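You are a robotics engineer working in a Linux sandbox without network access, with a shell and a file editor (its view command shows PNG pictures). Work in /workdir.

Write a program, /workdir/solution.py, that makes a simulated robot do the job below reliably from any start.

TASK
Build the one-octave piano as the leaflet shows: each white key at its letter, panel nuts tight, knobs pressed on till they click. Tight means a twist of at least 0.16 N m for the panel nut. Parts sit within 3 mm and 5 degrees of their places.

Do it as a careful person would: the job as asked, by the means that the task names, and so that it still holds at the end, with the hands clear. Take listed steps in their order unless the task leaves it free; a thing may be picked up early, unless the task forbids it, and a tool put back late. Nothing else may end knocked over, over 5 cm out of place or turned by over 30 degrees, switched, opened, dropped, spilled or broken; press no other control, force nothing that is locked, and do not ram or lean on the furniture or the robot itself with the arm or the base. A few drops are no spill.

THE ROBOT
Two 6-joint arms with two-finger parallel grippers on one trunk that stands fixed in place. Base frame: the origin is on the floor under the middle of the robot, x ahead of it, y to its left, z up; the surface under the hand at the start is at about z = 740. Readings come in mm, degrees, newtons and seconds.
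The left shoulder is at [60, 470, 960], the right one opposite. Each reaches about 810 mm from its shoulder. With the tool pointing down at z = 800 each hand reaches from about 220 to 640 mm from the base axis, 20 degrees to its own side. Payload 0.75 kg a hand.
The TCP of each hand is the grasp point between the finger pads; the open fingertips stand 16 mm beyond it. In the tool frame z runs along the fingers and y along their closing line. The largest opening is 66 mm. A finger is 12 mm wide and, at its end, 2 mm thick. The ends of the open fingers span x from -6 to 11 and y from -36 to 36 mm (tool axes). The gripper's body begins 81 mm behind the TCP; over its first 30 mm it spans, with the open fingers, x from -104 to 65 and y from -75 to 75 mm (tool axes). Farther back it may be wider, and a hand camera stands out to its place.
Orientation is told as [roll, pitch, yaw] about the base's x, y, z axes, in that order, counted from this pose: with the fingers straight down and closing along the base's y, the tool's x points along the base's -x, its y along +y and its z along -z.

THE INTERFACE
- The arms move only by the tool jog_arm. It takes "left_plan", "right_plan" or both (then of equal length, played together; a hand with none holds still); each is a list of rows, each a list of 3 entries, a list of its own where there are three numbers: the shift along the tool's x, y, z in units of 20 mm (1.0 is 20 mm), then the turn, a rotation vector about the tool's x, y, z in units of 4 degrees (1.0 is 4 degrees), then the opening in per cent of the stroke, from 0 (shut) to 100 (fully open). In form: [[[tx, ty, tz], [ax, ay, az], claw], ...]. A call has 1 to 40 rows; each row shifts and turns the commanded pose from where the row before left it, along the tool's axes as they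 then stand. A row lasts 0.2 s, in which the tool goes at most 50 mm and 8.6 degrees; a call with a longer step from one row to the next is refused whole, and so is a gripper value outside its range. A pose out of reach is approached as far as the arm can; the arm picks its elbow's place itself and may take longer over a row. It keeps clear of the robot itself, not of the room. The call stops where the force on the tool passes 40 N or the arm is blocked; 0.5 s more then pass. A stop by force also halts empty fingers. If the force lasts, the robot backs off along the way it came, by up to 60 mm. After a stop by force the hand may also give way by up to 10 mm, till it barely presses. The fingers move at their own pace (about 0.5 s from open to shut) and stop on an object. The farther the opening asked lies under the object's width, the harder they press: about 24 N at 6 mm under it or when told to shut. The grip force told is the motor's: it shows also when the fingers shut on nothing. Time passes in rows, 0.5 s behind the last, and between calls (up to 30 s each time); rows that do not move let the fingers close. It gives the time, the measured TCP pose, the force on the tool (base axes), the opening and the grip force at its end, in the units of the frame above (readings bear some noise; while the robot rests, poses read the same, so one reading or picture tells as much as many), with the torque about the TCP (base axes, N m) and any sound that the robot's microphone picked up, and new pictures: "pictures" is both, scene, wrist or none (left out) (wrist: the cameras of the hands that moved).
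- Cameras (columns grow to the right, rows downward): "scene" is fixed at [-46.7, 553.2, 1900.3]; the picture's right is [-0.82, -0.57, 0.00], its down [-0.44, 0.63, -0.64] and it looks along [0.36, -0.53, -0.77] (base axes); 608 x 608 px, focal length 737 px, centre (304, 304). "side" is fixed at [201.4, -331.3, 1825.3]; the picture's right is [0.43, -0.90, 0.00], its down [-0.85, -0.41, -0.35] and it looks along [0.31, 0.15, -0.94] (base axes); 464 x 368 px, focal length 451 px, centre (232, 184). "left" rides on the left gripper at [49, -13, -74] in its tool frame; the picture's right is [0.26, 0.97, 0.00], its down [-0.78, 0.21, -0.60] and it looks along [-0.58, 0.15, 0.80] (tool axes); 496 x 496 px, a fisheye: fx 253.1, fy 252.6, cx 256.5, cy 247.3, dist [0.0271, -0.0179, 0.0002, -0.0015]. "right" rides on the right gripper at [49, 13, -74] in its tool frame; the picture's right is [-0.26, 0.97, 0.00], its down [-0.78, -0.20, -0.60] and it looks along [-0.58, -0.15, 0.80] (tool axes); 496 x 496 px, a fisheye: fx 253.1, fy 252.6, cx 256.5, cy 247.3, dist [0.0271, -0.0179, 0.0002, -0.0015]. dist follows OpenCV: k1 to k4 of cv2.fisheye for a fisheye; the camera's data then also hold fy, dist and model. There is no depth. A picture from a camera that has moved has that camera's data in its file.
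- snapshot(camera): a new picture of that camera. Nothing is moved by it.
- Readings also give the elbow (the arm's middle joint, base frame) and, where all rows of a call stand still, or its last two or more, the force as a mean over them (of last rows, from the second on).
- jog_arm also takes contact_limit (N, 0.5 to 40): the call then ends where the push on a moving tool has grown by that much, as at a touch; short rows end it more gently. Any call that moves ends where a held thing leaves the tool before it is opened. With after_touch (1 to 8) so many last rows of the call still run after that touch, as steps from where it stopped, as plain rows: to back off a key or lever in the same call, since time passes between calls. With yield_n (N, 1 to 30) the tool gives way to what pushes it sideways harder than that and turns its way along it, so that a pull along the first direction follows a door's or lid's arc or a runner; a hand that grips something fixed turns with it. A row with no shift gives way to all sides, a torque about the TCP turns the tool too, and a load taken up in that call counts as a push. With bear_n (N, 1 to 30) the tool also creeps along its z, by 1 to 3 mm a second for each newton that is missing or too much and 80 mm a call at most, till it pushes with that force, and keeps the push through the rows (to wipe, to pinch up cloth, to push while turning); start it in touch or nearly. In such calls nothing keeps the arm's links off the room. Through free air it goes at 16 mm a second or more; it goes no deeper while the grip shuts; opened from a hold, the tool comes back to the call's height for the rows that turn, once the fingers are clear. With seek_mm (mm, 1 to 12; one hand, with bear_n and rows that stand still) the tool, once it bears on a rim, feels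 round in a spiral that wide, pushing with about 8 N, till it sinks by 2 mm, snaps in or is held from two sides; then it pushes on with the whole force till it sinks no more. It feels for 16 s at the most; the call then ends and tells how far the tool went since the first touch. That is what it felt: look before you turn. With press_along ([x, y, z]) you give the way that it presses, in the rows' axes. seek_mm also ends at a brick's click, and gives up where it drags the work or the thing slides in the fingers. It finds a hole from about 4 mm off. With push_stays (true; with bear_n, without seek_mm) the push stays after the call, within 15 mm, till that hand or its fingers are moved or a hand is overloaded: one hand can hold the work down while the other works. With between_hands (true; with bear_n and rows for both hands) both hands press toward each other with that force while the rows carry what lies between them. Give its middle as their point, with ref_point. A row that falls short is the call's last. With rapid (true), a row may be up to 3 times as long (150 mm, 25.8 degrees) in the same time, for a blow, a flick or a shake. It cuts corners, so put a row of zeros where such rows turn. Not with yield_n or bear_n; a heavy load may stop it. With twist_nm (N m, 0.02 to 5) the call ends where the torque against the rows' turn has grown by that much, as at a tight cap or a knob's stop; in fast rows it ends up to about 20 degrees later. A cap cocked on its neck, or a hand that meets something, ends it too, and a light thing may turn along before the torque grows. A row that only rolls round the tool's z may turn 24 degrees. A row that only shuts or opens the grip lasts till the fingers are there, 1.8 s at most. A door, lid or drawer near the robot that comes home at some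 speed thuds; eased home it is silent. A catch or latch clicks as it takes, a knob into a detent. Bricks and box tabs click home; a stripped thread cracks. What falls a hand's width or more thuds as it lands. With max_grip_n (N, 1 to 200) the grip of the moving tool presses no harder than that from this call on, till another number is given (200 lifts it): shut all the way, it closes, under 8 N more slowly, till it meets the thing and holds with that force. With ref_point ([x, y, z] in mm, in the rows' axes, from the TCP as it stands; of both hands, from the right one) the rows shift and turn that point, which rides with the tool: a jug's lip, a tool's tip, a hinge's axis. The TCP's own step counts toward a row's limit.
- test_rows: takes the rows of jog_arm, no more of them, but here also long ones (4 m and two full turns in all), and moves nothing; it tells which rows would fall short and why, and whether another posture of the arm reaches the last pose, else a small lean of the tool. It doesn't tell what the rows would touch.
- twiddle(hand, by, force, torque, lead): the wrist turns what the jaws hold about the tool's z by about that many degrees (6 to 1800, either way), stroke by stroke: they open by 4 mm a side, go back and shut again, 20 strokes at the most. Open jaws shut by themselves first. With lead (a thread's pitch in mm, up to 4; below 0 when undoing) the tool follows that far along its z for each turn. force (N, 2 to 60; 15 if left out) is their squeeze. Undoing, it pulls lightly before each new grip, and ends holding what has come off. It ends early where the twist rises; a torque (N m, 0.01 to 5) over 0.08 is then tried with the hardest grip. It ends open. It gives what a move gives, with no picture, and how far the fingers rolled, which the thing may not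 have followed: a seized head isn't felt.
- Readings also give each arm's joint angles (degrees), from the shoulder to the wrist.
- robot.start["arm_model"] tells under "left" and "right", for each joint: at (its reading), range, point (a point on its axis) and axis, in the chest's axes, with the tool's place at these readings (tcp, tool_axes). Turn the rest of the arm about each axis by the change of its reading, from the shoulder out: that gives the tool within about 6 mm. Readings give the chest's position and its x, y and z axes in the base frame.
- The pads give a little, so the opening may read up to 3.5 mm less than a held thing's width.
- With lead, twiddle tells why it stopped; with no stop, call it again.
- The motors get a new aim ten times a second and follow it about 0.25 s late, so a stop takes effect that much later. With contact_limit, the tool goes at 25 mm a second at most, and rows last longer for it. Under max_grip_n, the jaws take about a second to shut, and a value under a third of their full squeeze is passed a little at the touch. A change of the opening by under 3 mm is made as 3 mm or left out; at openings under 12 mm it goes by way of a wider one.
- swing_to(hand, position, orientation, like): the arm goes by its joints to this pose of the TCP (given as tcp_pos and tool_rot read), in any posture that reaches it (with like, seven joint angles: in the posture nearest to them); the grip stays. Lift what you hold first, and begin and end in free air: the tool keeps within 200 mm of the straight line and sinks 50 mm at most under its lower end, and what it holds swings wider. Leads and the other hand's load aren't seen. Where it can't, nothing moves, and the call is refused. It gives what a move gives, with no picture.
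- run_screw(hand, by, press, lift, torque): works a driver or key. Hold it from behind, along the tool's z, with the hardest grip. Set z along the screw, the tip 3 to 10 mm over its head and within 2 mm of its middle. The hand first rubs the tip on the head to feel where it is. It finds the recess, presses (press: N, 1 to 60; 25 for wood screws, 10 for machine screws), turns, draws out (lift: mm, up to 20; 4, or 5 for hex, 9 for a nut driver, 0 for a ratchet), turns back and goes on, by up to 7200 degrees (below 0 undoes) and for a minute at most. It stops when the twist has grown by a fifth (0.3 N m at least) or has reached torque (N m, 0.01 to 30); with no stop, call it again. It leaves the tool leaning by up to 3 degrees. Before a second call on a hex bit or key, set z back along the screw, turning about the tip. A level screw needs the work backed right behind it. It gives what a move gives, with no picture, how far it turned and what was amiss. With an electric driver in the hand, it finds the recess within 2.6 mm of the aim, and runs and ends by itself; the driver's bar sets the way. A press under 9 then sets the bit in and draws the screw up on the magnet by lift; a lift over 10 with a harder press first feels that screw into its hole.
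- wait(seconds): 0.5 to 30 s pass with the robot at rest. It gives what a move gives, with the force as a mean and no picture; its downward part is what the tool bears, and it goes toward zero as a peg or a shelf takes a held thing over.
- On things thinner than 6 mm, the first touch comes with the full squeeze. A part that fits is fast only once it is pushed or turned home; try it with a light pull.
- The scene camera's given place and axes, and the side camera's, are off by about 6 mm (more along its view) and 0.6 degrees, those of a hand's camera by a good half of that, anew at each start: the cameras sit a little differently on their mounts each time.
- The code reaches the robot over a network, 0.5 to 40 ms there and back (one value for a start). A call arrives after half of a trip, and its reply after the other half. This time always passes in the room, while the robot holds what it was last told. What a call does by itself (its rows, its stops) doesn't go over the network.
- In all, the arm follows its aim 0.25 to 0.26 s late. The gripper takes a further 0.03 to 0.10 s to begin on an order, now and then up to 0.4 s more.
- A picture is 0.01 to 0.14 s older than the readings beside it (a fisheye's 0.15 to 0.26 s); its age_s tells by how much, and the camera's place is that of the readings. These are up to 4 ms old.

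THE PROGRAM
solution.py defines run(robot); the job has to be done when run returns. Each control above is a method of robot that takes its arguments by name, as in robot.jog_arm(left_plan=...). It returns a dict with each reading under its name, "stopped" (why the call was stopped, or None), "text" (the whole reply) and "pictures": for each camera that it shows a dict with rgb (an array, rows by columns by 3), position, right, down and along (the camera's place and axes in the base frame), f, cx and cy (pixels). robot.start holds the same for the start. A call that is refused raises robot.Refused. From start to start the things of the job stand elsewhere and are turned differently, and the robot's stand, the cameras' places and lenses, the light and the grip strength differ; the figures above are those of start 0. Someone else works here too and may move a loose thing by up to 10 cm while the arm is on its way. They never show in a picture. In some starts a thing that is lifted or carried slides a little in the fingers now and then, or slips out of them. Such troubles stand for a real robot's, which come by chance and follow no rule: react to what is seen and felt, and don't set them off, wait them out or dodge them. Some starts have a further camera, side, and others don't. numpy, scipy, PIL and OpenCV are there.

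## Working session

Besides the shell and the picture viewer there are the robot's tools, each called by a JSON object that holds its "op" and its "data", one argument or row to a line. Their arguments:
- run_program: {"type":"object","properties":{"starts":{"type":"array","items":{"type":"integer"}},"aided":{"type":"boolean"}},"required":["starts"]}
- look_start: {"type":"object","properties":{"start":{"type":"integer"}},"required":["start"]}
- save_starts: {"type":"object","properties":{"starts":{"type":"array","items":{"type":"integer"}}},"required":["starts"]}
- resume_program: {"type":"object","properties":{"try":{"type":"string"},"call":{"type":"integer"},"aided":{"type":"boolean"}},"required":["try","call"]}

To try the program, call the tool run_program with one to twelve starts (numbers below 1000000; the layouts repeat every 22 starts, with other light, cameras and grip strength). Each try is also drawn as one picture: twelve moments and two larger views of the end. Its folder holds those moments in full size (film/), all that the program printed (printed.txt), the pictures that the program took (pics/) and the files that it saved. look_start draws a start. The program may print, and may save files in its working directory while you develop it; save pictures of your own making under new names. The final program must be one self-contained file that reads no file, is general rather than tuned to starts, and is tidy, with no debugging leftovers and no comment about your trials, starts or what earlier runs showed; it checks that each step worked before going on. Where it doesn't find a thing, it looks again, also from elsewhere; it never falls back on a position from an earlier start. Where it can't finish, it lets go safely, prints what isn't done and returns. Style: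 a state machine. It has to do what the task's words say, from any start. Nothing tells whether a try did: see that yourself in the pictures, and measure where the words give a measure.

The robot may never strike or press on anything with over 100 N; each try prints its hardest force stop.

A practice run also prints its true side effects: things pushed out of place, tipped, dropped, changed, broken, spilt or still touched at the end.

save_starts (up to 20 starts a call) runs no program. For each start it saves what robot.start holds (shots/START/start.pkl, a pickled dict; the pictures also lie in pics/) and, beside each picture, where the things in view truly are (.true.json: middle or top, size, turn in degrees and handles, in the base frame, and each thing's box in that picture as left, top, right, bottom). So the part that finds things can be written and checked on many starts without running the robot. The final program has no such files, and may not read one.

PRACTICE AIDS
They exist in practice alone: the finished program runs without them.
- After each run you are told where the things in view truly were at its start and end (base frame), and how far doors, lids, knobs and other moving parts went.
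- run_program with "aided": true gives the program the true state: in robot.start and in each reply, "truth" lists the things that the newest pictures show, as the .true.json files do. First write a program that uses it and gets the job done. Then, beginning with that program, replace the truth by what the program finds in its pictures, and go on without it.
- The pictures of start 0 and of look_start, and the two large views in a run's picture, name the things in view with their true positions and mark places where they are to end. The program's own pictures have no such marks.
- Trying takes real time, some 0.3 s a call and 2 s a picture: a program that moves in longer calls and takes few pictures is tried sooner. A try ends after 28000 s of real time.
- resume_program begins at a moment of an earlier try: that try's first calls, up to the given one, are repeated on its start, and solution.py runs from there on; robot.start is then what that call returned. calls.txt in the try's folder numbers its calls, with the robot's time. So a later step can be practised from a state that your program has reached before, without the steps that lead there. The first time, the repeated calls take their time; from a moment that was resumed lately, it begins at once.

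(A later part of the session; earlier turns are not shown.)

View /workdir/runs/041_start30/film.png

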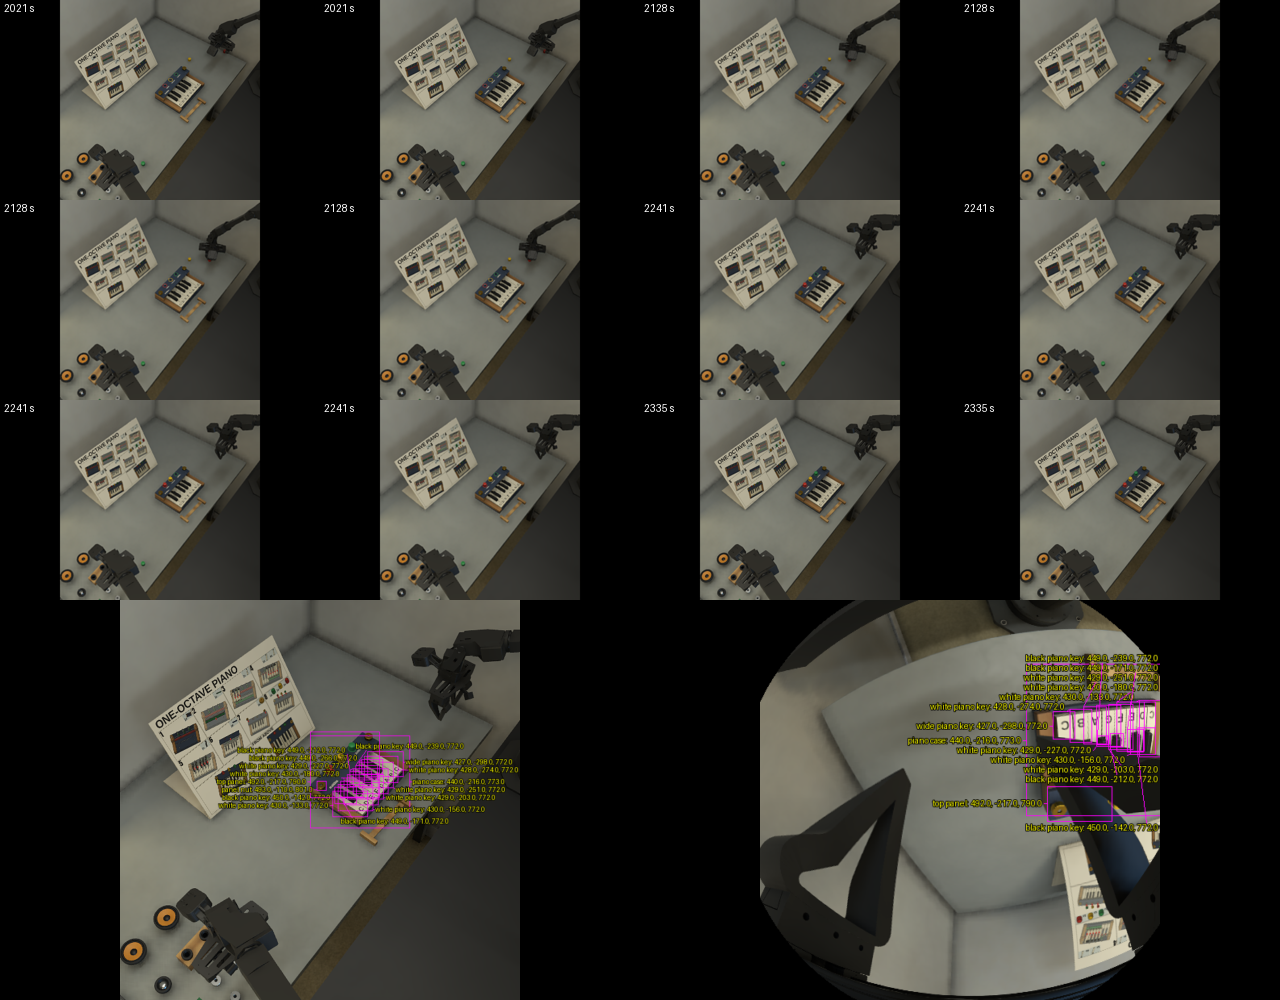

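```bash
cd /workdir; cat tmp/p1a.txt tmp/p1b.txt | awk '{printf "%s ", $1; for(i=NF-7;i<=NF;i++) printf "%s ", $i; print ""}'; df -h /workdir | tail -1; cat lib/50_arm.py
```

```text
0 pull54 panel(500) leftN(568) rightN(445) red(542) yellow(512) green>l green(485) 
1 pull36 panel(509) leftN(568) rightN(466) red(548) yellow(522) green>l green(501) 
2 pull36 panel(499) leftN(570) rightN(442) red(542) yellow(511) green>l green(484) 
3 pull30 panel:5(511) leftN(566) rightN(471) red(548) yellow(524) green>l green(504) 
4 pull54 panel(501) leftN(572) rightN(444) red(545) yellow(514) green>l green(486) 
5 pull60 panel(500) leftN(568) rightN(446) red(543) yellow(513) green>l green(486) 
6 pull48 panel(520) leftN(573) rightN(483) red(556) yellow(534) green>l green(515) 
7 CLEAR panel(554) leftN(579) rightN(548) red(579) yellow(569) green>l green(564) 
8 pull54 panel:5(505) leftN(567) rightN(458) red(545) yellow(518) green>l green(495) 
9 pull18 panel(520) leftN(573) rightN(483) red(557) yellow(534) green>l green(515) 
10 pull24 panel(518) leftN(576) rightN(476) red(557) yellow(532) green>l green(511) 
11 pull42 panel(520) leftN(572) rightN(483) red(556) yellow(533) green>l green(515) 
12 b5:5(550) panel(491) leftN(470) rightN(534) red(463) yellow(476) green>l green(494) 
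13 pull30 panel(521) leftN(571) rightN(488) red(556) yellow(535) green>l green(518) 
14 pull72 panel(526) leftN(578) rightN(490) red(562) yellow(540) green>l green(522) 
15 pull60 panel(526) leftN(577) rightN(492) red(562) yellow(540) green>l green(523) 
16 pull72 panel(496) leftN(566) rightN(440) red(539) yellow(508) green>l green(481) 
17 b5:-5(539) panel(474) leftN(429) rightN(539) red(436) yellow(461) green>l green(490) 
18 b5(537) panel(470) leftN(409) rightN(547) red(427) yellow(459) green>l green(494) 
19 pull36 panel(501) leftN(570) rightN(447) red(544) yellow(514) green>l green(487) 
20 pull48 panel(498) leftN(570) rightN(438) red(542) yellow(510) green>l green(481) 
21 b5(474) panel(532) leftN(578) rightN(503) red(565) yellow(546) green>l green(531) 
/dev/vda        252G   23G   59G  28% /
# ---------------------------------------------------------------- moving an arm

TIP = np.array([3.7, 0.0, 16.0])


class Trouble(Exception):
    """A step did not work."""


@contextlib.contextmanager
def reported():
    """Tell of a trouble and go on."""
    try:
        yield
    except Trouble as trouble:
        print(trouble)


def line(side, start, end, step):
    """Poses on the straight way between two tool poses, rolling the way round that the wrist can."""
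    lean = Rotation.align_vectors([end[:3, 2]], [start[:3, 2]])[0].as_rotvec(degrees=True)
    change, roll = inverse(side, end) - inverse(side, start), yaw_of(inv(twist(np.r_[0, 0, 0, lean]) @ start) @ end)
    roll += 360 * round((change[5] - change[0] - roll) / 360)
    n = int(max(norm(end[:3, 3] - start[:3, 3]) / step, math.hypot(roll, norm(lean)) / min(5.0, step / 3))) + 1
    return [frame((twist(np.r_[0, 0, 0, u * lean]) @ start @ turn(2, u * roll))[:3, :3], start[:3, 3] + u * (end[:3, 3] - start[:3, 3]))
            for u in np.arange(1, n + 1) / n]


def angles_of(T):
    return Rotation.from_matrix((T @ DOWN)[:3, :3]).as_euler('xyz', degrees=True)


def pose_from(position, angles):
    return frame(Rotation.from_euler('xyz', angles, degrees=True).as_matrix(), position) @ DOWN


def on_grid(T):
    """A pose as coarse as the robot keeps its command."""
    return pose_from(T[:3, 3].round(1), angles_of(T).round(2))


class Arm:
    """Drives one soft arm to true poses.  It aims beyond each joint's sag and friction, and learns both."""
    FULL_GAP = 66.0
    ROCK = np.array([0.6, 0.7, 0.0])
    STIFFNESS = 3750.0
    SAG, SAG_RANGE = np.array([0.0, -1.2, -0.45, 0.0, 0.0, 0.0]), np.array([0.12, 0.5, 0.35, 0.25, 0.3, 0.25])
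    FRICTION = np.array([0.15, 0.88, 0.43, 0.1, 0.1, 0.1])

    def __init__(self, robot, world, side):
        self.robot, self.world, self.side, self.hand = robot, world, side, world.hands[side]
        self.sag, self.friction = self.SAG, self.FRICTION
        self.opening, self.reply, self.doubt, self.clicks = self.FULL_GAP, robot.start, 1.0, 0
        self.aim, self.aim_known, self.rows_sent = self.reading(robot.start, side), False, 0

    @staticmethod
    def reading(reply, side):
        return pose_from(reply[side + '_tcp_pos'], reply[side + '_tool_rot'])

    @property
    def pose(self):
        return self.hand.pose

    @property
    def gap(self):
        return self.reply[self.side + '_finger_gap']

    @property
    def thrust(self):
        return self.reply[self.side + '_contact_force'][2]

    @property
    def torque(self):
        return -self.reading(self.reply, self.side)[:3, 2] @ self.reply[self.side + '_ft_torque']

    def call(self, control, **arguments):
        try:
            self.reply = getattr(self.robot, control)(**arguments)
        except self.robot.Refused as refusal:
            raise Trouble(f'the robot refused a move ({refusal})') from refusal
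        self.clicks += bool(re.search('heard:.*(snap|click)', self.reply['text']))
        self.world.moved(self.hand, inverse(self.side, self.reading(self.reply, self.side)))
        return self.reply

    def regain_aim(self):
        """Command a pose outright, where the hand stands; this also clears what rounding has added up."""
        self.aim, self.aim_known, self.rows_sent = on_grid(forward(self.side, self.hand.q + self.sag)), True, 0
        self.call('swing_to', hand=self.side, position=self.aim[:3, 3].tolist(), orientation=angles_of(self.aim).tolist(),
                  like=list(self.reply[self.side + '_joint angles']))

    def row(self, step=np.zeros(6)):
        step = np.r_[step[:3].round(1), step[3:].round(2)]
        self.aim, self.rows_sent = on_grid(self.aim @ twist(step)), self.rows_sent + step.any()
        return [(step[:3] / 20).tolist(), (step[3:] / 4).tolist(), 100 * float(min(self.opening / self.FULL_GAP, 1))]

    def send(self, aims, rest, picture=False, **options):
        """Play commanded poses as rows, and some rows of rest; True if they all ran."""
        rows = []
        for aim in aims:
            step = untwist(inv(self.aim) @ aim)
            for left in range(int(max(norm(step[:3]) / 48, norm(step[3:]) / 8.3)) + 1, 0, -1):
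                rows.append(self.row(untwist(inv(self.aim) @ aim) / left))
        return self.play(rows + [self.row()] * rest, picture, **options)

    def play(self, rows, picture=False, **options):
        while rows:
            batch, rows = rows[:40], rows[40:]
            self.call('jog_arm', **{self.side + '_plan': batch}, pictures='wrist' if picture and not rows else 'none', **options)
            if self.reply['stopped']:
                self.aim, self.aim_known = on_grid(forward(self.side, self.hand.q + self.sag)), False
                return False
        return True

    def roll_to(self, angle, pace, sink=0.0, picture=False, **options):
        """Turn the last joint alone, by so many degrees a row, sinking by so many mm a turn; True if it got there."""
        by = angle - self.hand.q[5]
        n = int(abs(by) / pace) + 1
        rows = [self.row(np.array([0, 0, sink / 360, 0, 0, 1]) * by / n) for _ in range(n)]
        return self.play(rows + [self.row()] * picture, picture, **options)

    def follow(self, poses, picture=False, free=True):
        """Lead the tool through true poses.  In free air, where it comes to rest teaches sag and friction."""
        q = np.vstack([self.hand.q, self.hand.readings_for(np.array(poses))])
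        way = np.clip((q[1:] - q[np.maximum(np.arange(len(poses)) - 1, 0)]) / 0.04, -1, 1)
        aims = [forward(self.side, v) for v in q[1:] + self.sag + way * self.friction]
        if not self.send(aims, 2 if picture else 1, picture):
            raise Trouble(f'the {self.side} arm was stopped ({self.reply["stopped"]})')
        self.doubt = min(self.doubt + 0.15 + np.abs(q[-1] - q[0])[:3].sum() / 20, 1.5)
        self.aim_known &= bool(q[:, 2].min() > 18 and not (free and np.abs(q[-1] - self.hand.q).max() > 2.2))
        if free and self.thrust > 22:
            raise Trouble(f'the {self.side} hand has met something')
        if free and self.aim_known and self.thrust < 8:
            steady = np.abs(q[-1] - q[max(len(q) - 3, 0)])[:3].min() > 0.1 and len(poses) < 4
            gain = self.doubt / (self.doubt + 1) if steady else 0.25
            short = gain * np.clip(q[-1] - self.hand.q, -0.6, 0.6) * (np.abs(way[-1]) > 0.9)
            self.doubt *= 1 - gain * steady
            self.sag = np.clip(self.sag + 0.7 * short, self.SAG - self.SAG_RANGE, self.SAG + self.SAG_RANGE)
            self.friction = np.clip(self.friction + 0.3 * short * way[-1], 0.6 * self.FRICTION, 1.45 * self.FRICTION)

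    def move(self, *goals, step=20.0, picture=False, free=True):
        """Go straight from goal to goal, slowing down before the last."""
        poses = [self.pose]
        for goal in goals:
            poses += line(self.side, poses[-1], goal, step)
        last = untwist(inv(poses[-1]) @ poses[-2])
        if norm(last[:3]) > 5 or norm(last[3:]) > 1.5:
            poses[-1:-1] = [poses[-1] @ twist(u * last) for u in (0.35, 0.08)]
        self.follow(poses[1:], picture, free)

    def rocked(self, pose, notches, point=TIP):
        """A pose tipped about a point of the tool.  One notch more at each step keeps every joint turning, so that none sticks."""
        pivot = apply(pose, point)
        return shift(*pivot) @ twist(np.r_[0, 0, 0, turn(2, self.hand.q[0])[:3, :3] @ self.ROCK * notches]) @ shift(*-pivot) @ pose

    def step_to(self, goal, picture=False, free=True):
        """A short, exact move."""
        self.follow([self.pose @ twist(0.55 * untwist(inv(self.pose) @ goal)), goal], picture, free)

    def push(self, pose, force):
        """Bear straight down on what the tool meets at this pose, by aiming each joint beyond it."""
        q = self.hand.readings_for(pose)
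        levers = np.degrees((pose[:3, :3] @ jacobian(self.side, q)[:3])[2])
        return self.send([forward(self.side, q + self.sag - levers * force / self.STIFFNESS)], 3)

    def miss(self, goal, points=TIP):
        """How far these points of the tool lie from where the goal has them."""
        return apply(self.pose, points) - apply(goal, points)

    def set_opening(self, opening, picture=False):
        self.opening = opening
        self.send([], 6, picture)

    def picture(self):
        """The newest picture of this hand."""
        reply = self.reply if self.side in self.reply['pictures'] else self.robot.snapshot(camera=self.side)
        return reply['pictures'][self.side]
```

```bash
cd /workdir; cat lib/00_head.py lib/10_shapes.py lib/30_arm_model.py
```

```text
"""Build the one-octave piano with two soft arms, steered by the hand cameras.

The program knows the shapes of the kit.  It finds them in the pictures of the hands, keeps
their poses and the errors of the arms in one Kalman filter, and closes every grasp and every
fit by looking again.  Lengths are mm and angles degrees; poses are 4 x 4 matrices.
"""
import contextlib
import enum
import functools
import itertools
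import math
import re
from collections import Counter, namedtuple

import cv2
import numpy as np
from numpy.lib.stride_tricks import sliding_window_view
from scipy.linalg import block_diag
from scipy.ndimage import gaussian_filter1d, uniform_filter1d
from scipy.optimize import least_squares, linear_sum_assignment
from scipy.spatial.transform import Rotation

TABLE_Z = 740.0


# ---------------------------------------------------------------- poses

def frame(R=None, p=(0, 0, 0)):
    T = np.eye(4)
    if R is not None:
        T[:3, :3] = R
    T[:3, 3] = p
    return T


def shift(x=0.0, y=0.0, z=0.0):
    return frame(None, (x, y, z))


def turn(axis, angle):
    c, s = math.cos(math.radians(angle)), math.sin(math.radians(angle))
    i, j = (axis + 1) % 3, (axis + 2) % 3
    T = np.eye(4)
    T[i, i], T[i, j], T[j, i], T[j, j] = c, -s, s, c
    return T


def inv(T):
    return frame(T[:3, :3].T, -T[:3, :3].T @ T[:3, 3])


def apply(T, X):
    return np.asarray(X) @ T[:3, :3].T + T[:3, 3]


def twist(v):
    """The pose of a shift and a rotation vector."""
    return frame(cv2.Rodrigues(np.radians(np.array(v[3:], float)))[0], v[:3])


def untwist(T):
    return np.concatenate([T[:3, 3], Rotation.from_matrix(T[:3, :3]).as_rotvec(degrees=True)])


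def adjoint(T):
    """Turns a small twist of the frame T into the same motion of the frame that T is given in."""
    R, A = T[:3, :3], np.zeros((6, 6))
    A[:3, :3] = A[3:, 3:] = R
    A[:3, 3:] = np.radians(np.cross(T[:3, 3], R.T).T)
    return A


def on_table(x, y, yaw, z=0.0):
    return shift(x, y, TABLE_Z + z) @ turn(2, yaw)


def yaw_of(T):
    return math.degrees(math.atan2(T[1, 0], T[0, 0]))


def tilt_of(T):
    return math.degrees(math.acos(np.clip(T[2, 2], -1, 1)))


def norm(v, axis=-1):
    return np.linalg.norm(v, axis=axis)


def first(row):
    return row[0]


DOWN = turn(1, 180)


# ---------------------------------------------------------------- shapes

PAINT = dict(table=(120, 124, 124), ivory=(205, 202, 188), ink=(45, 45, 48), black=(34, 34, 36), lead=(85, 90, 102),
             wood=(150, 102, 58), navy=(52, 62, 88), felt=(110, 38, 38), pot=(30, 85, 55), steel=(150, 155, 165),
             shaft=(95, 95, 105), white=(195, 195, 190), pcb=(45, 120, 68), rubber=(140, 140, 140), hole=(22, 24, 28),
             socket=(60, 58, 48), brass=(150, 118, 35), red=(170, 45, 42), yellow=(190, 155, 35), green=(40, 135, 72))
PAINT |= {'dark ' + name: np.multiply(rgb, 0.3) for name, rgb in PAINT.items()}
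SHADE, NORMALS = (0.3, 0.58, 1.0), np.kron(np.eye(3), [[-1], [1]])
SHADOW_TRUST, MIRRORED = 0.25, np.array([125, 123, 115])


class Shape:
    """A solid of boxes and upright posts, with painted strokes on its top faces."""

    def __init__(self, boxes=(), posts=(), strokes=(), pitch=2.5, shade=SHADE):
        self.recipe = boxes, posts, strokes
        self.boxes = np.array([b[:6] for b in boxes], np.float32).reshape(-1, 3, 2)
        self.posts = np.array([p[:5] for p in posts], np.float32).reshape(-1, 5)
        self.strokes = [(np.array(s[0], np.float32), s[1], s[2]) for s in strokes]
        self.paints, self.shade = np.array([PAINT[s[-1]] for s in (*boxes, *posts, *strokes)], float), shade
        self.glossy = np.flatnonzero([b[-1] == 'black' for b in boxes])
        corners = [self.boxes[:, :, 0], self.boxes[:, :, 1]]
        for sign, z in ((-1, 3), (1, 4)):
            corners.append(np.c_[self.posts[:, :2] + sign * self.posts[:, 2:3], self.posts[:, z]])
        self.lo, self.hi = np.vstack(corners).min(0), np.vstack(corners).max(0)
        self.middle, self.radius = (self.lo + self.hi) / 2, float(norm(self.hi - self.lo)) / 2
        self.round, self.edges = not boxes, self.sample_edges(pitch)

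    def sample_edges(self, pitch):
        """Rows of point, tangent, the normals of the two faces, and for the sides of a post its radius."""
        out, axes = [], np.eye(3)

        def add(P, t, n1, n2, radius=0):
            out.append(np.hstack([P] + [np.broadcast_to(v, (len(P), len(np.atleast_1d(v).T))) for v in (t, n1, n2, radius)]))

        def spread(length):
            n = max(1, int(round(length / pitch)))
            return ((np.arange(n) + 0.5) / n)[:, None]

        for box in self.boxes:
            flat = box[2, 1] - box[2, 0] < 0.2
            for a, b, c in ((0, 1, 2), (1, 0, 2), (2, 0, 1)):
                for sb, sc in ((0, 0), (0, 1), (1, 0), (1, 1)):
                    if not (flat and (a == 2 or sc == (box[2, 0] < 0))):
                        start = axes[a] * box[a, 0] + axes[b] * box[b, sb] + axes[c] * box[c, sc]
                        span = box[a, 1] - box[a, 0]
                        add(start + spread(span) * span * axes[a], axes[a], axes[b] * (2 * sb - 1), axes[c] * (2 * sc - 1))
        for x, y, r, z0, z1 in self.posts:
            a = 2 * np.pi * spread(max(8 * pitch, 4 * np.pi * r))
            out_dir, round_dir = np.c_[np.cos(a), np.sin(a), 0 * a], np.c_[-np.sin(a), np.cos(a), 0 * a]
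            for z, way in ((z1, 1), (z0, -1)):
                if z1 - z0 > 0.2 or way * z0 > 0:
                    add([x, y, z] + r * out_dir, round_dir, out_dir, way * axes[2])
            if z1 - z0 > 0.2:
                for side in (-r, r):
                    add([x, y, z0] + spread(2 * (z1 - z0)) * (z1 - z0) * axes[2], axes[2], 0 * axes[2], 0 * axes[2], side)
        for lines, _, z in self.strokes:
            for x0, y0, x1, y1 in lines:
                d = np.array([x1 - x0, y1 - y0, 0])
                add([x0, y0, z] + spread(1.5 * np.linalg.norm(d)) * d, d / np.linalg.norm(d), axes[2], axes[2])
        return np.vstack(out)

    def colours(self, eye, up):
        """The colour of every face from this eye point; glossy ones mirror the room at a grazing view."""
        rise, toward = np.tile(NORMALS @ up, (len(self.paints), 1)), (eye - self.middle)[:2]
        rise[len(self.boxes):, 0] = 0.6 * toward @ up[:2] / (norm(toward) + 1e-6)
        faces, boxes = self.paints[:, None] * np.interp(rise, (-1, 0, 1), self.shade)[..., None], self.boxes[self.glossy]
        facing = np.abs(eye[:, None] - boxes).reshape(-1, 6) / norm(eye - boxes.mean(2))[:, None]
        faces[self.glossy] += MIRRORED * (1 - facing.clip(0, 1)[..., None]) ** 5
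        return faces.reshape(-1, 3)

    def outline(self, eye, up):
        """Edge points, tangents and trust of the edges that may show from this eye point; lower ones lie in shadow."""
        E = self.edges
        P, view = E[:, :3].copy(), eye - E[:, :3]
        rim = E[:, 12] != 0
        level = np.maximum(np.hypot(view[rim, 0], view[rim, 1]), 1e-6)[:, None]
        lean = np.clip(np.abs(E[rim, 12:13]) / level, 0, 1)
        toward = view[rim, :2] / level
        P[rim, :2] += E[rim, 12:13] * np.sqrt(1 - lean ** 2) * toward[:, ::-1] * (-1, 1) + np.abs(E[rim, 12:13]) * lean * toward
        keep = np.flatnonzero(rim | ((view * E[:, 6:9]).sum(1) > 0) | ((view * E[:, 9:12]).sum(1) > 0))
        return P[keep], E[keep, 3:6], np.where((E[keep, 6:9] + E[keep, 9:12]) @ up < -0.6, SHADOW_TRUST, 1)

    def cast(self, eye, rays):
        """Distance to the first hit of each ray and the face that it hits (6 numbers a solid, top last)."""
        n, eye = len(rays), eye.astype(np.float32)
        far, face = np.full(n, np.inf, np.float32), np.zeros(n, int)
        D = np.where(np.abs(rays) < 1e-7, 1e-7, rays).astype(np.float32).T.copy()
        step = 1 / D

        def slab(lo, hi, step):
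            a, b = (lo - eye)[:, None] * step, (hi - eye)[:, None] * step
            near = np.minimum(a, b)
            enter = near.max(0)
            return near, enter, (enter < np.maximum(a, b).min(0)) & (enter > 0)

        a, b = (self.lo - eye)[:, None] * step, (self.hi - eye)[:, None] * step
        sel = np.flatnonzero(np.maximum(np.minimum(a, b).max(0), 0) < np.maximum(a, b).min(0))
        if not len(sel):
            return far, face
        D, step = D[:, sel], step[:, sel]
        t, f = far[sel], face[sel]
        for i, box in enumerate(self.boxes):
            near, enter, hit = slab(box[:, 0], box[:, 1], step)
            k = np.flatnonzero(hit & (enter < t))
            axis = near[:, k].argmax(0)
            t[k], f[k] = enter[k], 6 * i + 2 * axis + (D[axis, k] < 0)
        level = D[0] ** 2 + D[1] ** 2
        for i, (x, y, r, z0, z1) in enumerate(self.posts, len(self.boxes)):
            ex, ey = x - eye[0], y - eye[1]
            room = r * r * level - (ex * D[1] - ey * D[0]) ** 2
            k = np.flatnonzero(room > 0)
            mid, half = (ex * D[0, k] + ey * D[1, k]) / level[k], np.sqrt(room[k]) / level[k]
            a, b = (z0 - eye[2]) * step[2, k], (z1 - eye[2]) * step[2, k]
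            cap = np.minimum(a, b)
            enter = np.maximum(mid - half, cap)
            hit = (enter < np.minimum(mid + half, np.maximum(a, b))) & (enter > 0) & (enter < t[k])
            t[k[hit]], f[k[hit]] = enter[hit], 6 * i + ((4 + (D[2, k] < 0)) * (cap >= mid - half))[hit]
        if self.strokes:
            X = eye[:, None] + D * np.minimum(t, 1e4)
            for i, (lines, width, z) in enumerate(self.strokes, len(self.boxes) + len(self.posts)):
                lo, hi = lines.reshape(-1, 2).min(0) - width, lines.reshape(-1, 2).max(0) + width
                k = np.flatnonzero((np.abs(X[2] - z) < 0.05) & (X[0] > lo[0]) & (X[0] < hi[0]) & (X[1] > lo[1]) & (X[1] < hi[1]))
                f[k[stroke_distance(X[:2, k].T, lines) < width / 2]] = 6 * i + 5
        far[sel], face[sel] = t, f
        return far, face

    def distance(self, X):
        """How far each point lies from the solid; below 0 inside."""
        X = X[:, None]
        box = np.maximum(self.boxes[:, :, 0] - X, X - self.boxes[:, :, 1])
        x, y, r, z0, z1 = self.posts.T
        post = np.stack([np.hypot(X[..., 0] - x, X[..., 1] - y) - r, np.maximum(z0 - X[..., 2], X[..., 2] - z1)], -1)
        return np.hstack([norm(np.maximum(d, 0)) + np.minimum(d.max(2), 0) for d in (box, post)]).min(1)


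def stroke_distance(X, lines):
    d, rel = lines[:, 2:] - lines[:, :2], X[:, None] - lines[:, :2]
    u = np.clip((rel * d).sum(2) / (d * d).sum(1), 0, 1)
    return np.linalg.norm(rel - u[..., None] * d, axis=2).min(1, initial=1e9)


def skin(shape):
    """Points on the edges of a shape."""
    return shape.edges[::3, :3]


def spread_out(poses, points):
    return points @ np.swapaxes(poses[:, :3, :3], 1, 2) + poses[:, None, :3, 3]


def raised(T, height):
    return shift(z=height) @ T


def clearance(X, solids, up_to):
    """For each set of points, how far it stays from these shapes at their poses."""
    least = np.full(X.shape[:2], up_to)
    for shape, T in solids:
        local = (X - T[:3, 3]) @ T[:3, :3]
        near = ((local > shape.lo - up_to) & (local < shape.hi + up_to)).all(2)
        if near.any():
            least[near] = np.minimum(least[near], shape.distance(local[near]))
    return least.min(1, initial=up_to)


# ---------------------------------------------------------------- the arm's geometry

SHOULDER = dict(left=np.array([60.0, 470.0, 960.0]), right=np.array([60.0, -470.0, 960.0]))
UPPER_ARM, FOREARM, HAND = (59.55, 0.0, 300.0), 300.0, 199.8
UPPER_LENGTH, UPPER_ANGLE = math.hypot(*UPPER_ARM), math.degrees(math.atan2(UPPER_ARM[0], UPPER_ARM[2]))
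JOINT_LOW, JOINT_HIGH = np.array([-100, -60, 24, -100, 9, -170]), np.array([100, 69.3, 165, 100, 122, 170])


def forward(side, q):
    """The tool's pose at the six joint angles."""
    elbow = shift(*SHOULDER[side]) @ turn(2, q[0]) @ turn(1, q[1]) @ shift(*UPPER_ARM)
    return elbow @ turn(1, q[2]) @ shift(z=FOREARM) @ turn(2, q[3]) @ turn(1, q[4]) @ turn(2, q[5]) @ shift(z=HAND)


def jacobian(side, q):
    """The twists of the tool, in its own axes, for one degree of each joint."""
    back = inv(forward(side, q))
    return np.stack([untwist(back @ forward(side, q + 0.01 * e)) / 0.01 for e in np.eye(6)], 1)


def inverse(side, T):
    """The joint angles that bring the tool to each pose T, or as near as the stretched arm comes."""
    x, y, z = np.moveaxis(T[..., :3, 3] - HAND * T[..., :3, 2] - SHOULDER[side], -1, 0)
    span = np.clip(np.sqrt(x * x + y * y + z * z), 50, UPPER_LENGTH + FOREARM - 1e-6)
    bend = np.arccos((span ** 2 - UPPER_LENGTH ** 2 - FOREARM ** 2) / (2 * UPPER_LENGTH * FOREARM))
    rise = np.arccos((span ** 2 + UPPER_LENGTH ** 2 - FOREARM ** 2) / (2 * span * UPPER_LENGTH))
    waist, shoulder = np.arctan2(y, x), np.arctan2(np.hypot(x, y), z) - rise
    c, s, cp, sp = (f(angle)[..., None] for angle in (waist, shoulder + bend) for f in (np.cos, np.sin))
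    out, across = c * T[..., 0, :3] + s * T[..., 1, :3], c * T[..., 1, :3] - s * T[..., 0, :3]
    down, along = cp * out - sp * T[..., 2, :3], sp * out + cp * T[..., 2, :3]
    wrist = np.arctan2(across[..., 2], down[..., 2]), np.arccos(np.clip(along[..., 2], -1, 1)), np.arctan2(along[..., 1], -along[..., 0])
    return np.degrees(np.stack([waist, shoulder, bend, *wrist], -1)) + (0, -UPPER_ANGLE, UPPER_ANGLE, 0, 0, 0)
```

```bash
cd /workdir; cat lib/20_vision.py
```

```text
# ---------------------------------------------------------------- pictures

LENS_RADIUS, HUE = 282, 1.7
FINGER_WIRE = np.array([(17.9, 20.1, -28.6), (8.67, 1.75, 16), (8.67, 0, 16), (-1.26, 0, 16), (-17.8, 4.5, -30.6)])
FINGER_HULLS = [[(8.7, 0, 16), (8.7, 1.8, 16), (-1.3, 0, 16), (-1.3, 1.8, 16),
                 (20.5, 25.6, -41), (20.5, 4, -41), (-26, 5, -54), (-26, 25, -54)],
                [(x, y, z) for x, z in arc(16.5, -48, 11, 11, 0, 360, 12) for y in (5.5, 27)],
                list(itertools.product((-24, 20.5), (5.5, 25.6), (-54, -74)))]


Shot = namedtuple('Shot', 'view camera')


class View:
    """One picture of a hand camera, with its fisheye lens and a mask of the pixels that show the room."""

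    def __init__(self, data):
        self.rgb = np.asarray(data['rgb'], np.float32)
        self.focal, self.centre = np.array([data['f'], data['fy']]), np.array([data['cx'], data['cy']])
        self.dist, self.size = data['dist'], np.array(self.rgb.shape[1::-1])
        u, _, vt = np.linalg.svd(np.array([data['right'], data['down'], data['along']]).T)
        self.told = frame(u @ vt, data['position'])
        self.up, self.angles = self.told[2, :3], np.linspace(0, 1.5, 600)
        self.free = np.zeros(self.rgb.shape[:2], np.uint8)
        cv2.circle(self.free, tuple(int(c) for c in self.centre), LENS_RADIUS, 1, -1)
        self.free[:2] = self.free[-2:] = self.free[:, :2] = self.free[:, -2:] = 0
        self.blurred = {0: self.rgb}

    def bend(self, t):
        k, s = self.dist, t * t
        return t * (1 + s * (k[0] + s * (k[1] + s * (k[2] + s * k[3]))))

    def project(self, X):
        r = np.hypot(X[..., :1], X[..., 1:2]) + 1e-9
        return X[..., :2] * (self.bend(np.minimum(np.arctan2(r, X[..., 2:]), 1.5)) / r) * self.focal + self.centre

    def rays(self, uv):
        m = (uv - self.centre) / self.focal
        r = np.hypot(m[..., :1], m[..., 1:]) + 1e-9
        t = np.interp(r, self.bend(self.angles), self.angles)
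        return np.concatenate([m / r * np.sin(t), np.cos(t)], -1)

    def sees(self, uv):
        x, y = (np.clip(uv[..., i] + 0.5, 0, self.size[i] - 1).astype(int) for i in (0, 1))
        return self.free[y, x] > 0

    def colours(self, uv, blur=0):
        if blur not in self.blurred:
            self.blurred[blur] = cv2.GaussianBlur(self.rgb, (0, 0), blur)
        return cv2.remap(self.blurred[blur], uv.astype(np.float32), None, cv2.INTER_CUBIC, borderMode=cv2.BORDER_REPLICATE)

    def hide_hand(self, mount, gap):
        rows, columns = np.indices(self.size[::-1] // 4) * 4 + 1.5
        body = self.rays(np.dstack([columns, rows])) @ mount[2, :3] < 0.17
        mask = cv2.resize(body.astype(np.uint8), tuple(self.size), interpolation=cv2.INTER_NEAREST)
        for hull in FINGER_HULLS:
            P, u = np.array(hull) + (0, gap / 2, 0), np.linspace(0, 0.5, 4)[:, None, None, None]
            P = (P * u + P[:, None] * (1 - u)).reshape(-1, 3)
            for side in (-1, 1):
                uv = self.project(apply(inv(mount), P * (1, side, 1)))
                cv2.fillConvexPoly(mask, cv2.convexHull(np.round(uv).astype(np.int32)), 1)
        self.free[cv2.dilate(mask, np.ones((7, 7), np.uint8)) > 0] = 0


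def calibrate_mount(pictures, tool, gap):
    """The camera's true pose on the tool, from the outline of the open fingers in the mean of some pictures."""
    view = View({**pictures[-1], 'rgb': np.mean([picture['rgb'] for picture in pictures], 0)})
    points, ahead, sides, told = [], [], [], inv(tool) @ view.told
    for side in (-1, 1):
        wire = (FINGER_WIRE + (0, gap / 2, 0)) * (1, side, 1)
        for a, u in ((0, np.linspace(0.06, 0.94, 14)), (2, np.linspace(0.15, 0.85, 5)), (3, np.linspace(0.06, 0.94, 14))):
            points += [wire[a] + k * (wire[a + 1] - wire[a]) for k in u]
            ahead += [wire[a] + (k + 0.01) * (wire[a + 1] - wire[a]) for k in u]
            sides += [[side]] * len(u)

    def image(v, P=np.array(points)):
        return view.project(apply(inv(told @ twist(v)), P))

    def brightness(uv, blur):
        return view.colours(uv, blur).mean(2)

    along = image(np.zeros(6), np.array(ahead)) - image(np.zeros(6))
    normal = along[:, ::-1] * (-1, 1) * sides / norm(along)[:, None]
    guesses = np.array(list(itertools.product(range(-15, 16), range(-15, 16), range(-24, 25, 3))))
    uv = view.project(apply(inv(told), points) - guesses[:, None])
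    step = np.sqrt(np.abs(brightness(uv + 3 * normal, 1.5)) + 1) - np.sqrt(np.abs(brightness(uv - 3 * normal, 1.5)) + 1)
    v = np.r_[guesses[np.clip(step, -1, 2.5).sum(1).argmax()], 0, 0, 0]
    for reach in (8, 5, 3, 2):
        offsets, uv = np.arange(-reach, reach + 0.1, 0.25), image(v)
        slope = 4 * np.gradient(brightness(uv[:, None] + offsets[:, None] * normal[:, None], 0.7), axis=1)
        best = offsets[slope.argmax(1)]
        weight, edge = np.clip(slope.max(1) / 8, 0, 1) * (np.abs(best) < reach - 0.2), uv + best[:, None] * normal
        v = least_squares(lambda v: np.r_[((image(v) - edge) * normal).sum(1) * weight / 0.3, v / (6, 6, 10, 0.5, 0.5, 0.5)],
                          v, loss='soft_l1', x_scale='jac').x
    return told @ twist(v)


def seen_from(camera, solids):
    """Shapes at their poses in the base frame, as a scene in a camera's."""
    back = inv(camera)
    return [(shape, back @ T) for shape, T in solids]


def render(scene, rays):
    """Cast rays (camera axes) into a list of (shape, pose in the camera); give distance, thing and face."""
    far, thing, face = np.full(len(rays), np.inf), np.full(len(rays), -1), np.zeros(len(rays), int)
    for i, (shape, T) in enumerate(scene):
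        middle = apply(T, shape.middle)
        room = middle @ middle - shape.radius ** 2
        k = np.flatnonzero(rays @ middle > (math.sqrt(room) if room > 0 else -np.inf))
        if len(k):
            t, f = shape.cast(inv(T)[:3, 3], rays[k] @ T[:3, :3])
            nearer = t < far[k]
            k = k[nearer]
            far[k], thing[k], face[k] = t[nearer], i, f[nearer]
    return far, thing, face


def palette(scene, up):
    """Expected colour of every face of the scene (the table's comes first) and each thing's first row."""
    parts = [np.array([PAINT['table']], float)] + [shape.colours(inv(T)[:3, 3], up @ T[:3, :3]) for shape, T in scene]
    return np.vstack(parts), np.r_[np.cumsum([len(p) for p in parts])[:-1], 0]


class Probes:
    """Short lines across the edges that a scene should show, each matched along itself with the picture."""
    HALF = 8

    def __init__(self, view, scene, which, scale, reach, learn=()):
        self.place(view, scene, which, scale)
        wide = int(round(2 * reach / scale))
        self.shifts = np.arange(-wide, wide + 1) * scale / 2
        self.score, self.strength = np.zeros((len(self.uv), len(self.shifts))), np.zeros(len(self.uv))
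        if len(self.uv):
            self.match(view, scene, scale, wide, learn)

    def __add__(self, other):
        for name in ('thing', 'slope', 'score', 'strength'):
            setattr(self, name, np.concatenate([getattr(self, name), getattr(other, name)]))
        return self

    def place(self, view, scene, which, scale):
        """Choose the edge points that are in sight, and find how their pictures move with their things."""
        rows = []
        for i in which:
            shape, T = scene[i]
            P, tangent, trust = shape.outline(inv(T)[:3, 3], view.up @ T[:3, :3])
            X = apply(T, P)
            uv = view.project(X)
            along = view.project(X + 0.1 * tangent @ T[:3, :3].T) - uv
            length = norm(along)
            k = np.flatnonzero(view.sees(uv) & (X[:, 2] > 5) & (length > 0.03 * view.focal[0] / norm(X)))
            normal = along[k, ::-1] * (-1, 1) / length[k, None]
            heading = np.arctan2(normal[:, 1], normal[:, 0]) % np.pi // (np.pi / 4)
            slope = 10 * ((view.project(X[k, None] + 0.1 * T[:3, :3].T) - uv[k, None]) * normal[:, None]).sum(2)
            rows.append(np.c_[uv[k], normal, norm(X[k]), np.full(len(k), i), heading, trust[k],
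                              slope, np.radians(np.cross(P[k], slope))])
        A = np.vstack(rows)
        sides = A[:, None, :2] + np.array([[-0.3], [0.3]]) * A[:, None, 2:4]
        far, thing, _ = (v.reshape(-1, 2) for v in render(scene, view.rays(sides).reshape(-1, 3)))
        A = A[(np.abs(far.min(1) - A[:, 4]) < 0.6 + 0.012 * A[:, 4]) & (thing == A[:, 5:6]).any(1)]
        cell = np.c_[A[:, :2] // max(4, 2 * scale), A[:, 5:7]] @ (1e6, 1e3, 10, 1)
        A = A[np.unique(cell, return_index=True)[1]]
        A = A[view.sees(A[:, None, :2] + scale * np.array([[-3], [0], [3]]) * A[:, None, 2:4]).all(1)]
        self.uv, self.normal, self.thing, self.trust, self.slope = A[:, :2], A[:, 2:4], A[:, 5].astype(int), A[:, 7], A[:, 8:]

    def match(self, view, scene, scale, wide, learn):
        """Correlate the expected colour steps with the picture at every shift; the things to learn take their colours from it."""
        half, n = self.HALF, len(self.uv)
        line = self.uv[:, None] + (np.arange(-half - wide, half + wide)[:, None] + 0.5) * scale / 2 * self.normal[:, None]
        _, thing, face = render(scene, view.rays(line[:, wide:-wide]).reshape(-1, 3))
        colours, row = palette(scene, view.up)
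        ids = (row[thing] + face).reshape(n, -1)
        aside = self.normal[:, None, ::-1] * (-1, 1) * scale
        seen = sum(view.colours(line + k * aside, 0 if scale <= 1 else 0.6 * scale) for k in (-1, 0, 1)) / 3
        if len(learn):
            here, pure = seen[:, wide:-wide], np.zeros(ids.shape, bool)
            pure[:, 3:-3] = (ids[:, 3:-3] == ids[:, :-6]) & (ids[:, 3:-3] == ids[:, 6:])
            pure &= np.isin(thing, [-1, *learn]).reshape(n, -1)
            total = np.stack([np.bincount(ids[pure], here[pure][:, c], len(colours)) for c in range(3)], 1)
            colours = total + 4 * colours * here.mean((0, 1)) / colours[ids].mean((0, 1))
            colours /= np.bincount(ids[pure], minlength=len(colours))[:, None] + 4
        colours, seen = (HUE * c - (HUE - 1) * c.mean(-1, keepdims=True) for c in (colours, seen))
        model = gaussian_filter1d(colours[ids], 1.7, axis=1, mode='nearest')
        window = np.exp(-0.5 * (np.arange(1 - half, half) / 3.6) ** 2)
        expected = np.diff(model, axis=1) / (model.mean((1, 2)) + 8)[:, None, None]
        level = uniform_filter1d(seen.mean(2), 2 * half, axis=1)[:, half:half + 2 * wide + 1] + 8
        slopes = np.diff(gaussian_filter1d(seen, 0.8, axis=1), axis=1)
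        power = (expected ** 2).sum(2) @ window
        match = np.einsum('nsck,nkc->ns', sliding_window_view(slopes, len(window), axis=1), expected * window[:, None]) / level
        found = sliding_window_view((slopes ** 2).sum(2), len(window), axis=1) @ window / level ** 2
        self.score = 1.12 * match / np.sqrt((power[:, None] + 1e-3) * (found + 0.25 * power[:, None] + 1e-3))
        self.score *= view.sees(line[:, half:half + 2 * wide + 1])
        self.strength = self.trust * power / (power + 0.012)

    def nearest(self, at, spread):
        """The best match of each probe near the given shifts: its shift and its weight."""
        n, s = np.arange(len(at)), self.score
        peak = np.zeros(s.shape, bool)
        peak[:, 1:-1] = (s[:, 1:-1] >= s[:, :-2]) & (s[:, 1:-1] > s[:, 2:])
        quality = np.clip((s - 0.35) / 0.45, 0, 1.2) * peak
        k = np.clip((quality * np.exp(-0.5 * ((self.shifts - at[:, None]) / spread) ** 2)).argmax(1), 1, len(self.shifts) - 2)
        a, b, c = s[n, k - 1], s[n, k], s[n, k + 1]
        found = self.shifts[k] + np.clip(0.5 * (c - a) / np.maximum(2 * b - a - c, 1e-6), -0.5, 0.5) * (self.shifts[1] - self.shifts[0])
        return found, np.minimum(quality[n, k], 1) * self.strength / (1 + ((found - at) / (0.6 * spread)) ** 2) ** 2

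    def agreement(self, at, i):
        """Which share of a thing's edges the picture bears out at these shifts, along and across it, and how many there are."""
        mine = self.thing == i
        good, strength, slope = self.nearest(at, 3.0)[1][mine], self.strength[mine], self.slope[mine, :2] ** 2
        share, facing = good.sum() / (strength.sum() + 1), slope / (slope.sum(1, keepdims=True) + 1e-9)
        return min(share, 1.6 * ((good @ facing + 3 * share) / (strength @ facing + 3)).min()), strength.sum()

    def best_of(self, twists, count):
        """The twists of a single thing that bring its edges onto the best matches."""
        k = np.round((twists @ self.slope.T - self.shifts[0]) / (self.shifts[1] - self.shifts[0])).astype(int)
        gain = np.pad(np.clip(self.score, 0, 1) ** 2 * self.strength[:, None], ((0, 0), (1, 1)))
        return twists[np.argsort(-gain[np.arange(len(gain)), np.clip(k + 1, 0, gain.shape[1] - 1)].sum(1))[:count]]


STAGES = ((4, 24), (2, 10), (1, 4.5))


def spreads(scale, reach):
    return np.geomspace(0.7 * reach, 0.9 * scale, 5)


def fit(shots, shape, T, sigma, others=(), about=np.eye(4)):
    """Fit one shape to some pictures from the pose T, known to sigma in some frame of it; give pose, agreement and edge count."""
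    freedom, start, scatter = adjoint(about) * sigma, T, True
    stiffness = np.linalg.inv(freedom @ freedom.T)
    doubt = 2 * (max(sigma[:3]) + math.radians(max(sigma[3:])) * shape.radius)
    doubt *= max(view.focal[0] / norm((T - camera)[:3, 3]) for view, camera in shots)
    for (scale, reach), finer in zip(STAGES + STAGES[-1:], (14, 5, 0, 0)):
        if doubt < finer:
            continue
        probes = functools.reduce(Probes.__add__, (Probes(view, seen_from(camera, [(shape, T), *others]), [0], scale, reach) for view, camera in shots))
        J, v, prior = probes.slope, np.zeros(6), untwist(inv(start) @ T)
        if len(J) < 4:
            return T, 0.0, 0.0
        if scatter:
            twists = noise = np.random.default_rng(0).normal(size=(3000, 6)) @ freedom.T
            for size in (0.5, 0.25)[:len(shots) - 1]:
                twists = np.repeat(probes.best_of(twists, 30), 100, 0) + size * noise
            v, scatter, reach = probes.best_of(twists, 1)[0], False, 3 * scale
        for spread in spreads(scale, reach):
            found, w = probes.nearest(J @ v, spread)
            weighted = J.T * w / scale ** 2
            v = np.linalg.solve(weighted @ J + stiffness, weighted @ found - stiffness @ prior)
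        T = T @ twist(v)
    return (T, *probes.agreement(J @ v, 0))


def tone_of(rgb):
    """Colours on a scale where shadows count little and hue much."""
    level = np.log(np.maximum(rgb, 0) + 12)
    return 2.2 * level - 1.6 * level.mean(-1, keepdims=True)


def likeness(shot, solids, plane, box):
    """How well a picture correlates with these shapes inside a box (x0, x1, y0, y1) of some plane."""
    view, scene = shot.view, seen_from(shot.camera, solids)
    X = np.stack(np.broadcast_arrays(np.linspace(box[0], box[1], 36), np.linspace(box[2], box[3], 36)[:, None], 0), -1)
    X = apply(inv(shot.camera) @ plane, X)
    uv = view.project(X)
    _, thing, face = render(scene, (X / norm(X)[..., None]).reshape(-1, 3))
    colours, row = palette(scene, view.up)
    pixel = np.maximum(norm(uv[18, 1] - uv[18, 0]), 0.1), np.maximum(norm(uv[1, 18] - uv[0, 18]), 0.1)
    model = cv2.GaussianBlur(colours[row[thing] + face].reshape(36, 36, 3), (0, 0), 0.9 / pixel[0], sigmaY=0.9 / pixel[1])
    ok = view.sees(uv)
    if ok.mean() < 0.7:
        return 0.0
    a, b = (c[ok] - c[ok].mean(0) for c in (tone_of(model), tone_of(view.colours(uv, 0.6))))
    return (a * b).sum() / math.sqrt((a * a).sum() * (b * b).sum() + 1e-6)


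class TopView:
    """A picture laid flat on the table, as colour contrast, with the known things wiped out."""
    PITCH, RANGE = 2.0, 280.0

    def __init__(self, view, camera, solids, height):
        self.origin = np.r_[camera[:2, 3] + 90 * camera[:2, 2], TABLE_Z + height]
        ticks = np.arange(-self.RANGE, self.RANGE + 1, self.PITCH)
        W = np.stack(np.broadcast_arrays(ticks, ticks[:, None], 0), -1) + self.origin
        X = apply(inv(camera), W)
        uv, distance = view.project(X), norm(X)
        taken = render(seen_from(camera, solids), (X / distance[..., None]).reshape(-1, 3))[1].reshape(distance.shape) >= 0
        clear = view.sees(uv) & (camera[2, 3] - self.origin[2] > 0.5 * distance)
        self.clear = clear & (cv2.dilate(taken.astype(np.uint8), np.ones((3, 3), np.uint8)) == 0)
        tone = tone_of(view.colours(uv, 0.6))
        weight = self.clear[..., None].astype(np.float32)
        tone = (tone - np.median(tone[self.clear], 0) if self.clear.any() else tone) * weight
        around = cv2.blur(tone, (21, 21)) / (cv2.blur(weight, (21, 21))[..., None] + 0.05)
        self.image = (tone + (1 - weight) * around).astype(np.float32)

    def template(self, shape):
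        x, y = (np.arange(-n, n + 1) * self.PITCH for n in np.round((shape.hi[:2] + 7) / self.PITCH))
        X = np.stack(np.broadcast_arrays(x, y[:, None], -2000.0), -1).reshape(-1, 3)
        eye = np.array([0, 0, 2000.0])
        far, face = shape.cast(eye, X / norm(X)[:, None])
        colours = np.where(np.isfinite(far)[:, None], shape.colours(eye, NORMALS[5])[face], PAINT['table']).reshape(len(y), len(x), 3)
        tone = cv2.GaussianBlur(tone_of(colours), (0, 0), 0.8)
        return (tone - tone.mean((0, 1))).astype(np.float32)

    def candidates(self, shape, count, least=0.4):
        """The places (x, y, yaw) that look most like the shape from above."""
        template, n = self.template(shape), len(self.image)
        size, power = template.shape[1::-1], float((template ** 2).sum())
        best, best_yaw = np.zeros((n, n), np.float32), np.zeros((n, n))
        for yaw in [0] if shape.round else range(0, 180, 10):
            M = cv2.getRotationMatrix2D(((n - 1) / 2, (n - 1) / 2), yaw, 1)
            image = cv2.warpAffine(self.image, M, (n, n))
            energy = cv2.transform(cv2.blur(image ** 2, size) - cv2.blur(image, size) ** 2, np.ones((1, 3))) * size[0] * size[1]
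            for half, pattern in ((0, template), (180, template[::-1, ::-1].copy())):
                match = np.zeros((n, n), np.float32)
                match[size[1] // 2:-(size[1] // 2), size[0] // 2:-(size[0] // 2)] = cv2.matchTemplate(image, pattern, cv2.TM_CCORR)
                score = cv2.warpAffine(match / np.sqrt(power * (np.maximum(energy, 0) + 0.2 * power)), M, (n, n), flags=cv2.WARP_INVERSE_MAP)
                best_yaw[score > best] = yaw + half
                best = np.maximum(best, score)
        best *= cv2.dilate(self.clear.astype(np.uint8), np.ones((9, 9), np.uint8))
        places = []
        while len(places) < count and best.max() > least:
            row, column = np.unravel_index(best.argmax(), best.shape)
            places.append((*(self.origin[:2] + np.array([column, row]) * self.PITCH - self.RANGE), best_yaw[row, column]))
            box = cv2.boxPoints(((float(column), float(row)), size, best_yaw[row, column]))
            cv2.fillConvexPoly(best, np.round(box).astype(np.int32), 0)
        return places


class Stray:
    """Where a picture shows a paint that the known things do not account for."""

    def __init__(self, shot, solids, paint):
        self.view, self.camera = shot
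        uv, scene = np.indices(self.view.size[::-1] // 2)[::-1].transpose(1, 2, 0) * 2.0, seen_from(self.camera, solids)
        self.rays = self.view.rays(uv)
        self.far, thing, face = (v.reshape(uv.shape[:2]) for v in render(scene, self.rays.reshape(-1, 3)))
        colours, row = palette(scene, self.view.up)
        expected, free = tone_of(cv2.GaussianBlur(colours[row[thing] + face], (0, 0), 0.8)), self.view.sees(uv)
        error, gap = tone_of(self.view.colours(uv, 1.0)) - expected, tone_of(0.9 * paint) - expected
        error -= np.median(error[free], 0)
        for _ in range(2):
            usual = free * (norm(error) < 0.2) + 1e-3
            error -= cv2.blur(error * usual[..., None], (41, 41)) / cv2.blur(usual, (41, 41))[..., None]
        self.vote = free * (norm(error) - norm(error - gap)) / (norm(gap) + 0.15)

    def seeds(self, rng):
        """Points over the table that lie behind such paint."""
        rays = self.rays[self.vote > 0.2] @ self.camera[:3, :3].T
        rays, heights = rng.permutation(rays[rays[:, 2] < -0.65])[:1500], TABLE_Z + np.arange(8, 75, 7) - self.camera[2, 3]
        return (self.camera[:3, 3] + (rays / rays[:, 2:])[:, None] * heights[:, None]).reshape(-1, 3)

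    def votes(self, X):
        """What the picture says for a solid of that paint at each point."""
        X = apply(inv(self.camera), X)
        column, row = np.moveaxis(np.clip(self.view.project(X) / 2 + 0.5, 0, len(self.vote) - 1).astype(int), -1, 0)
        return np.where(self.far[row, column] > norm(X), self.vote[row, column], -0.2)


def ways_to_lie(shape):
    """The frame and half sizes of a core that has the shape's main paint; the attitudes from which to fit it, and how far off they may be."""
    if shape.round:
        core, half, sigma = shape.middle, (4.5, 4.5, 4.5), (2.5, 2.5, 2.5, 12, 12, 0.1)
        turns = (0, 0), (0, 180), *itertools.product(range(0, 360, 45), (45, 90))
    elif shape.hi[1] > shape.hi[0]:
        core, half, sigma = (0, -8, 8), (3.5, shape.hi[1] - 2, 3.5), (4, 9, 4, 4, 14, 3)
        turns = itertools.product((0, 180), range(0, 360, 45))
    else:
        core, half = ((0, -8.4, 1.5), (91, 9, 0.5)) if shape is BOARD.shape else (shape.middle, (115, 26, 3.5))
        turns, sigma = itertools.product((0, 180), (-3, 0, 3)), (5, 5, 4, 8, 3, 3)
    return shift(*core), np.array(half), [turn(2, yaw) @ turn(1, roll) for yaw, roll in turns], np.array(sigma)


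def stray_places(shots, solids, shape, count):
    """Frames, with y along its length, where the pictures show the core of a shape that is not among the solids."""
    strays, rng, half = [Stray(shot, solids, shape.paints[0]) for shot in shots], np.random.default_rng(0), ways_to_lie(shape)[1]
    core = rng.uniform(-half, half, (70, 3))
    steps = np.r_[[1 + shape.radius / 25] * 2, 1.5, np.multiply((2 * (half[0] > 5), 2, 3), not shape.round)]

    def best(V, n):
        poses = np.tile(np.eye(4), (len(V), 1, 1))
        poses[:, :3, :3], poses[:, :3, 3] = Rotation.from_euler('yxz', V[:, 3:], degrees=True).as_matrix(), V[:, :3]
        X = spread_out(poses, core)
        merit = sum(stray.votes(X) for stray in strays).mean(1) - np.maximum(TABLE_Z + 1 - X[..., 2].min(1), 0) - norm(V[:, 3:5]) / 100
        k = np.argsort(-merit)[:n]
        return V[k], poses[k[0]], merit[k[0]]

    seeds, places = np.vstack([stray.seeds(rng) for stray in strays]), []
    seeds = seeds[np.argsort(-sum(stray.votes(seeds[:, None] + 0.7 * core[:8].clip(-4, 4)) for stray in strays).mean(1))]
    while len(seeds) and len(places) < count:
        near = seeds[norm(seeds - seeds[0]) < shape.radius][:60]
        V = np.c_[np.repeat(near, 12, 0), rng.uniform(-180, 180, (12 * len(near), 1)) * (0, 0, 1)]
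        for size in np.geomspace(3, 0.5, 7):
            V = best(V, 50)[0]
            V = np.vstack([V, np.repeat(V, 14, 0) + size * steps * rng.normal(size=(14 * len(V), 6))])
        _, pose, merit = best(V, 1)
        places.append((merit, pose))
        seeds = seeds[1:][norm(seeds[1:, :2] - pose[:2, 3]) > shape.radius + 5]
    return places
```

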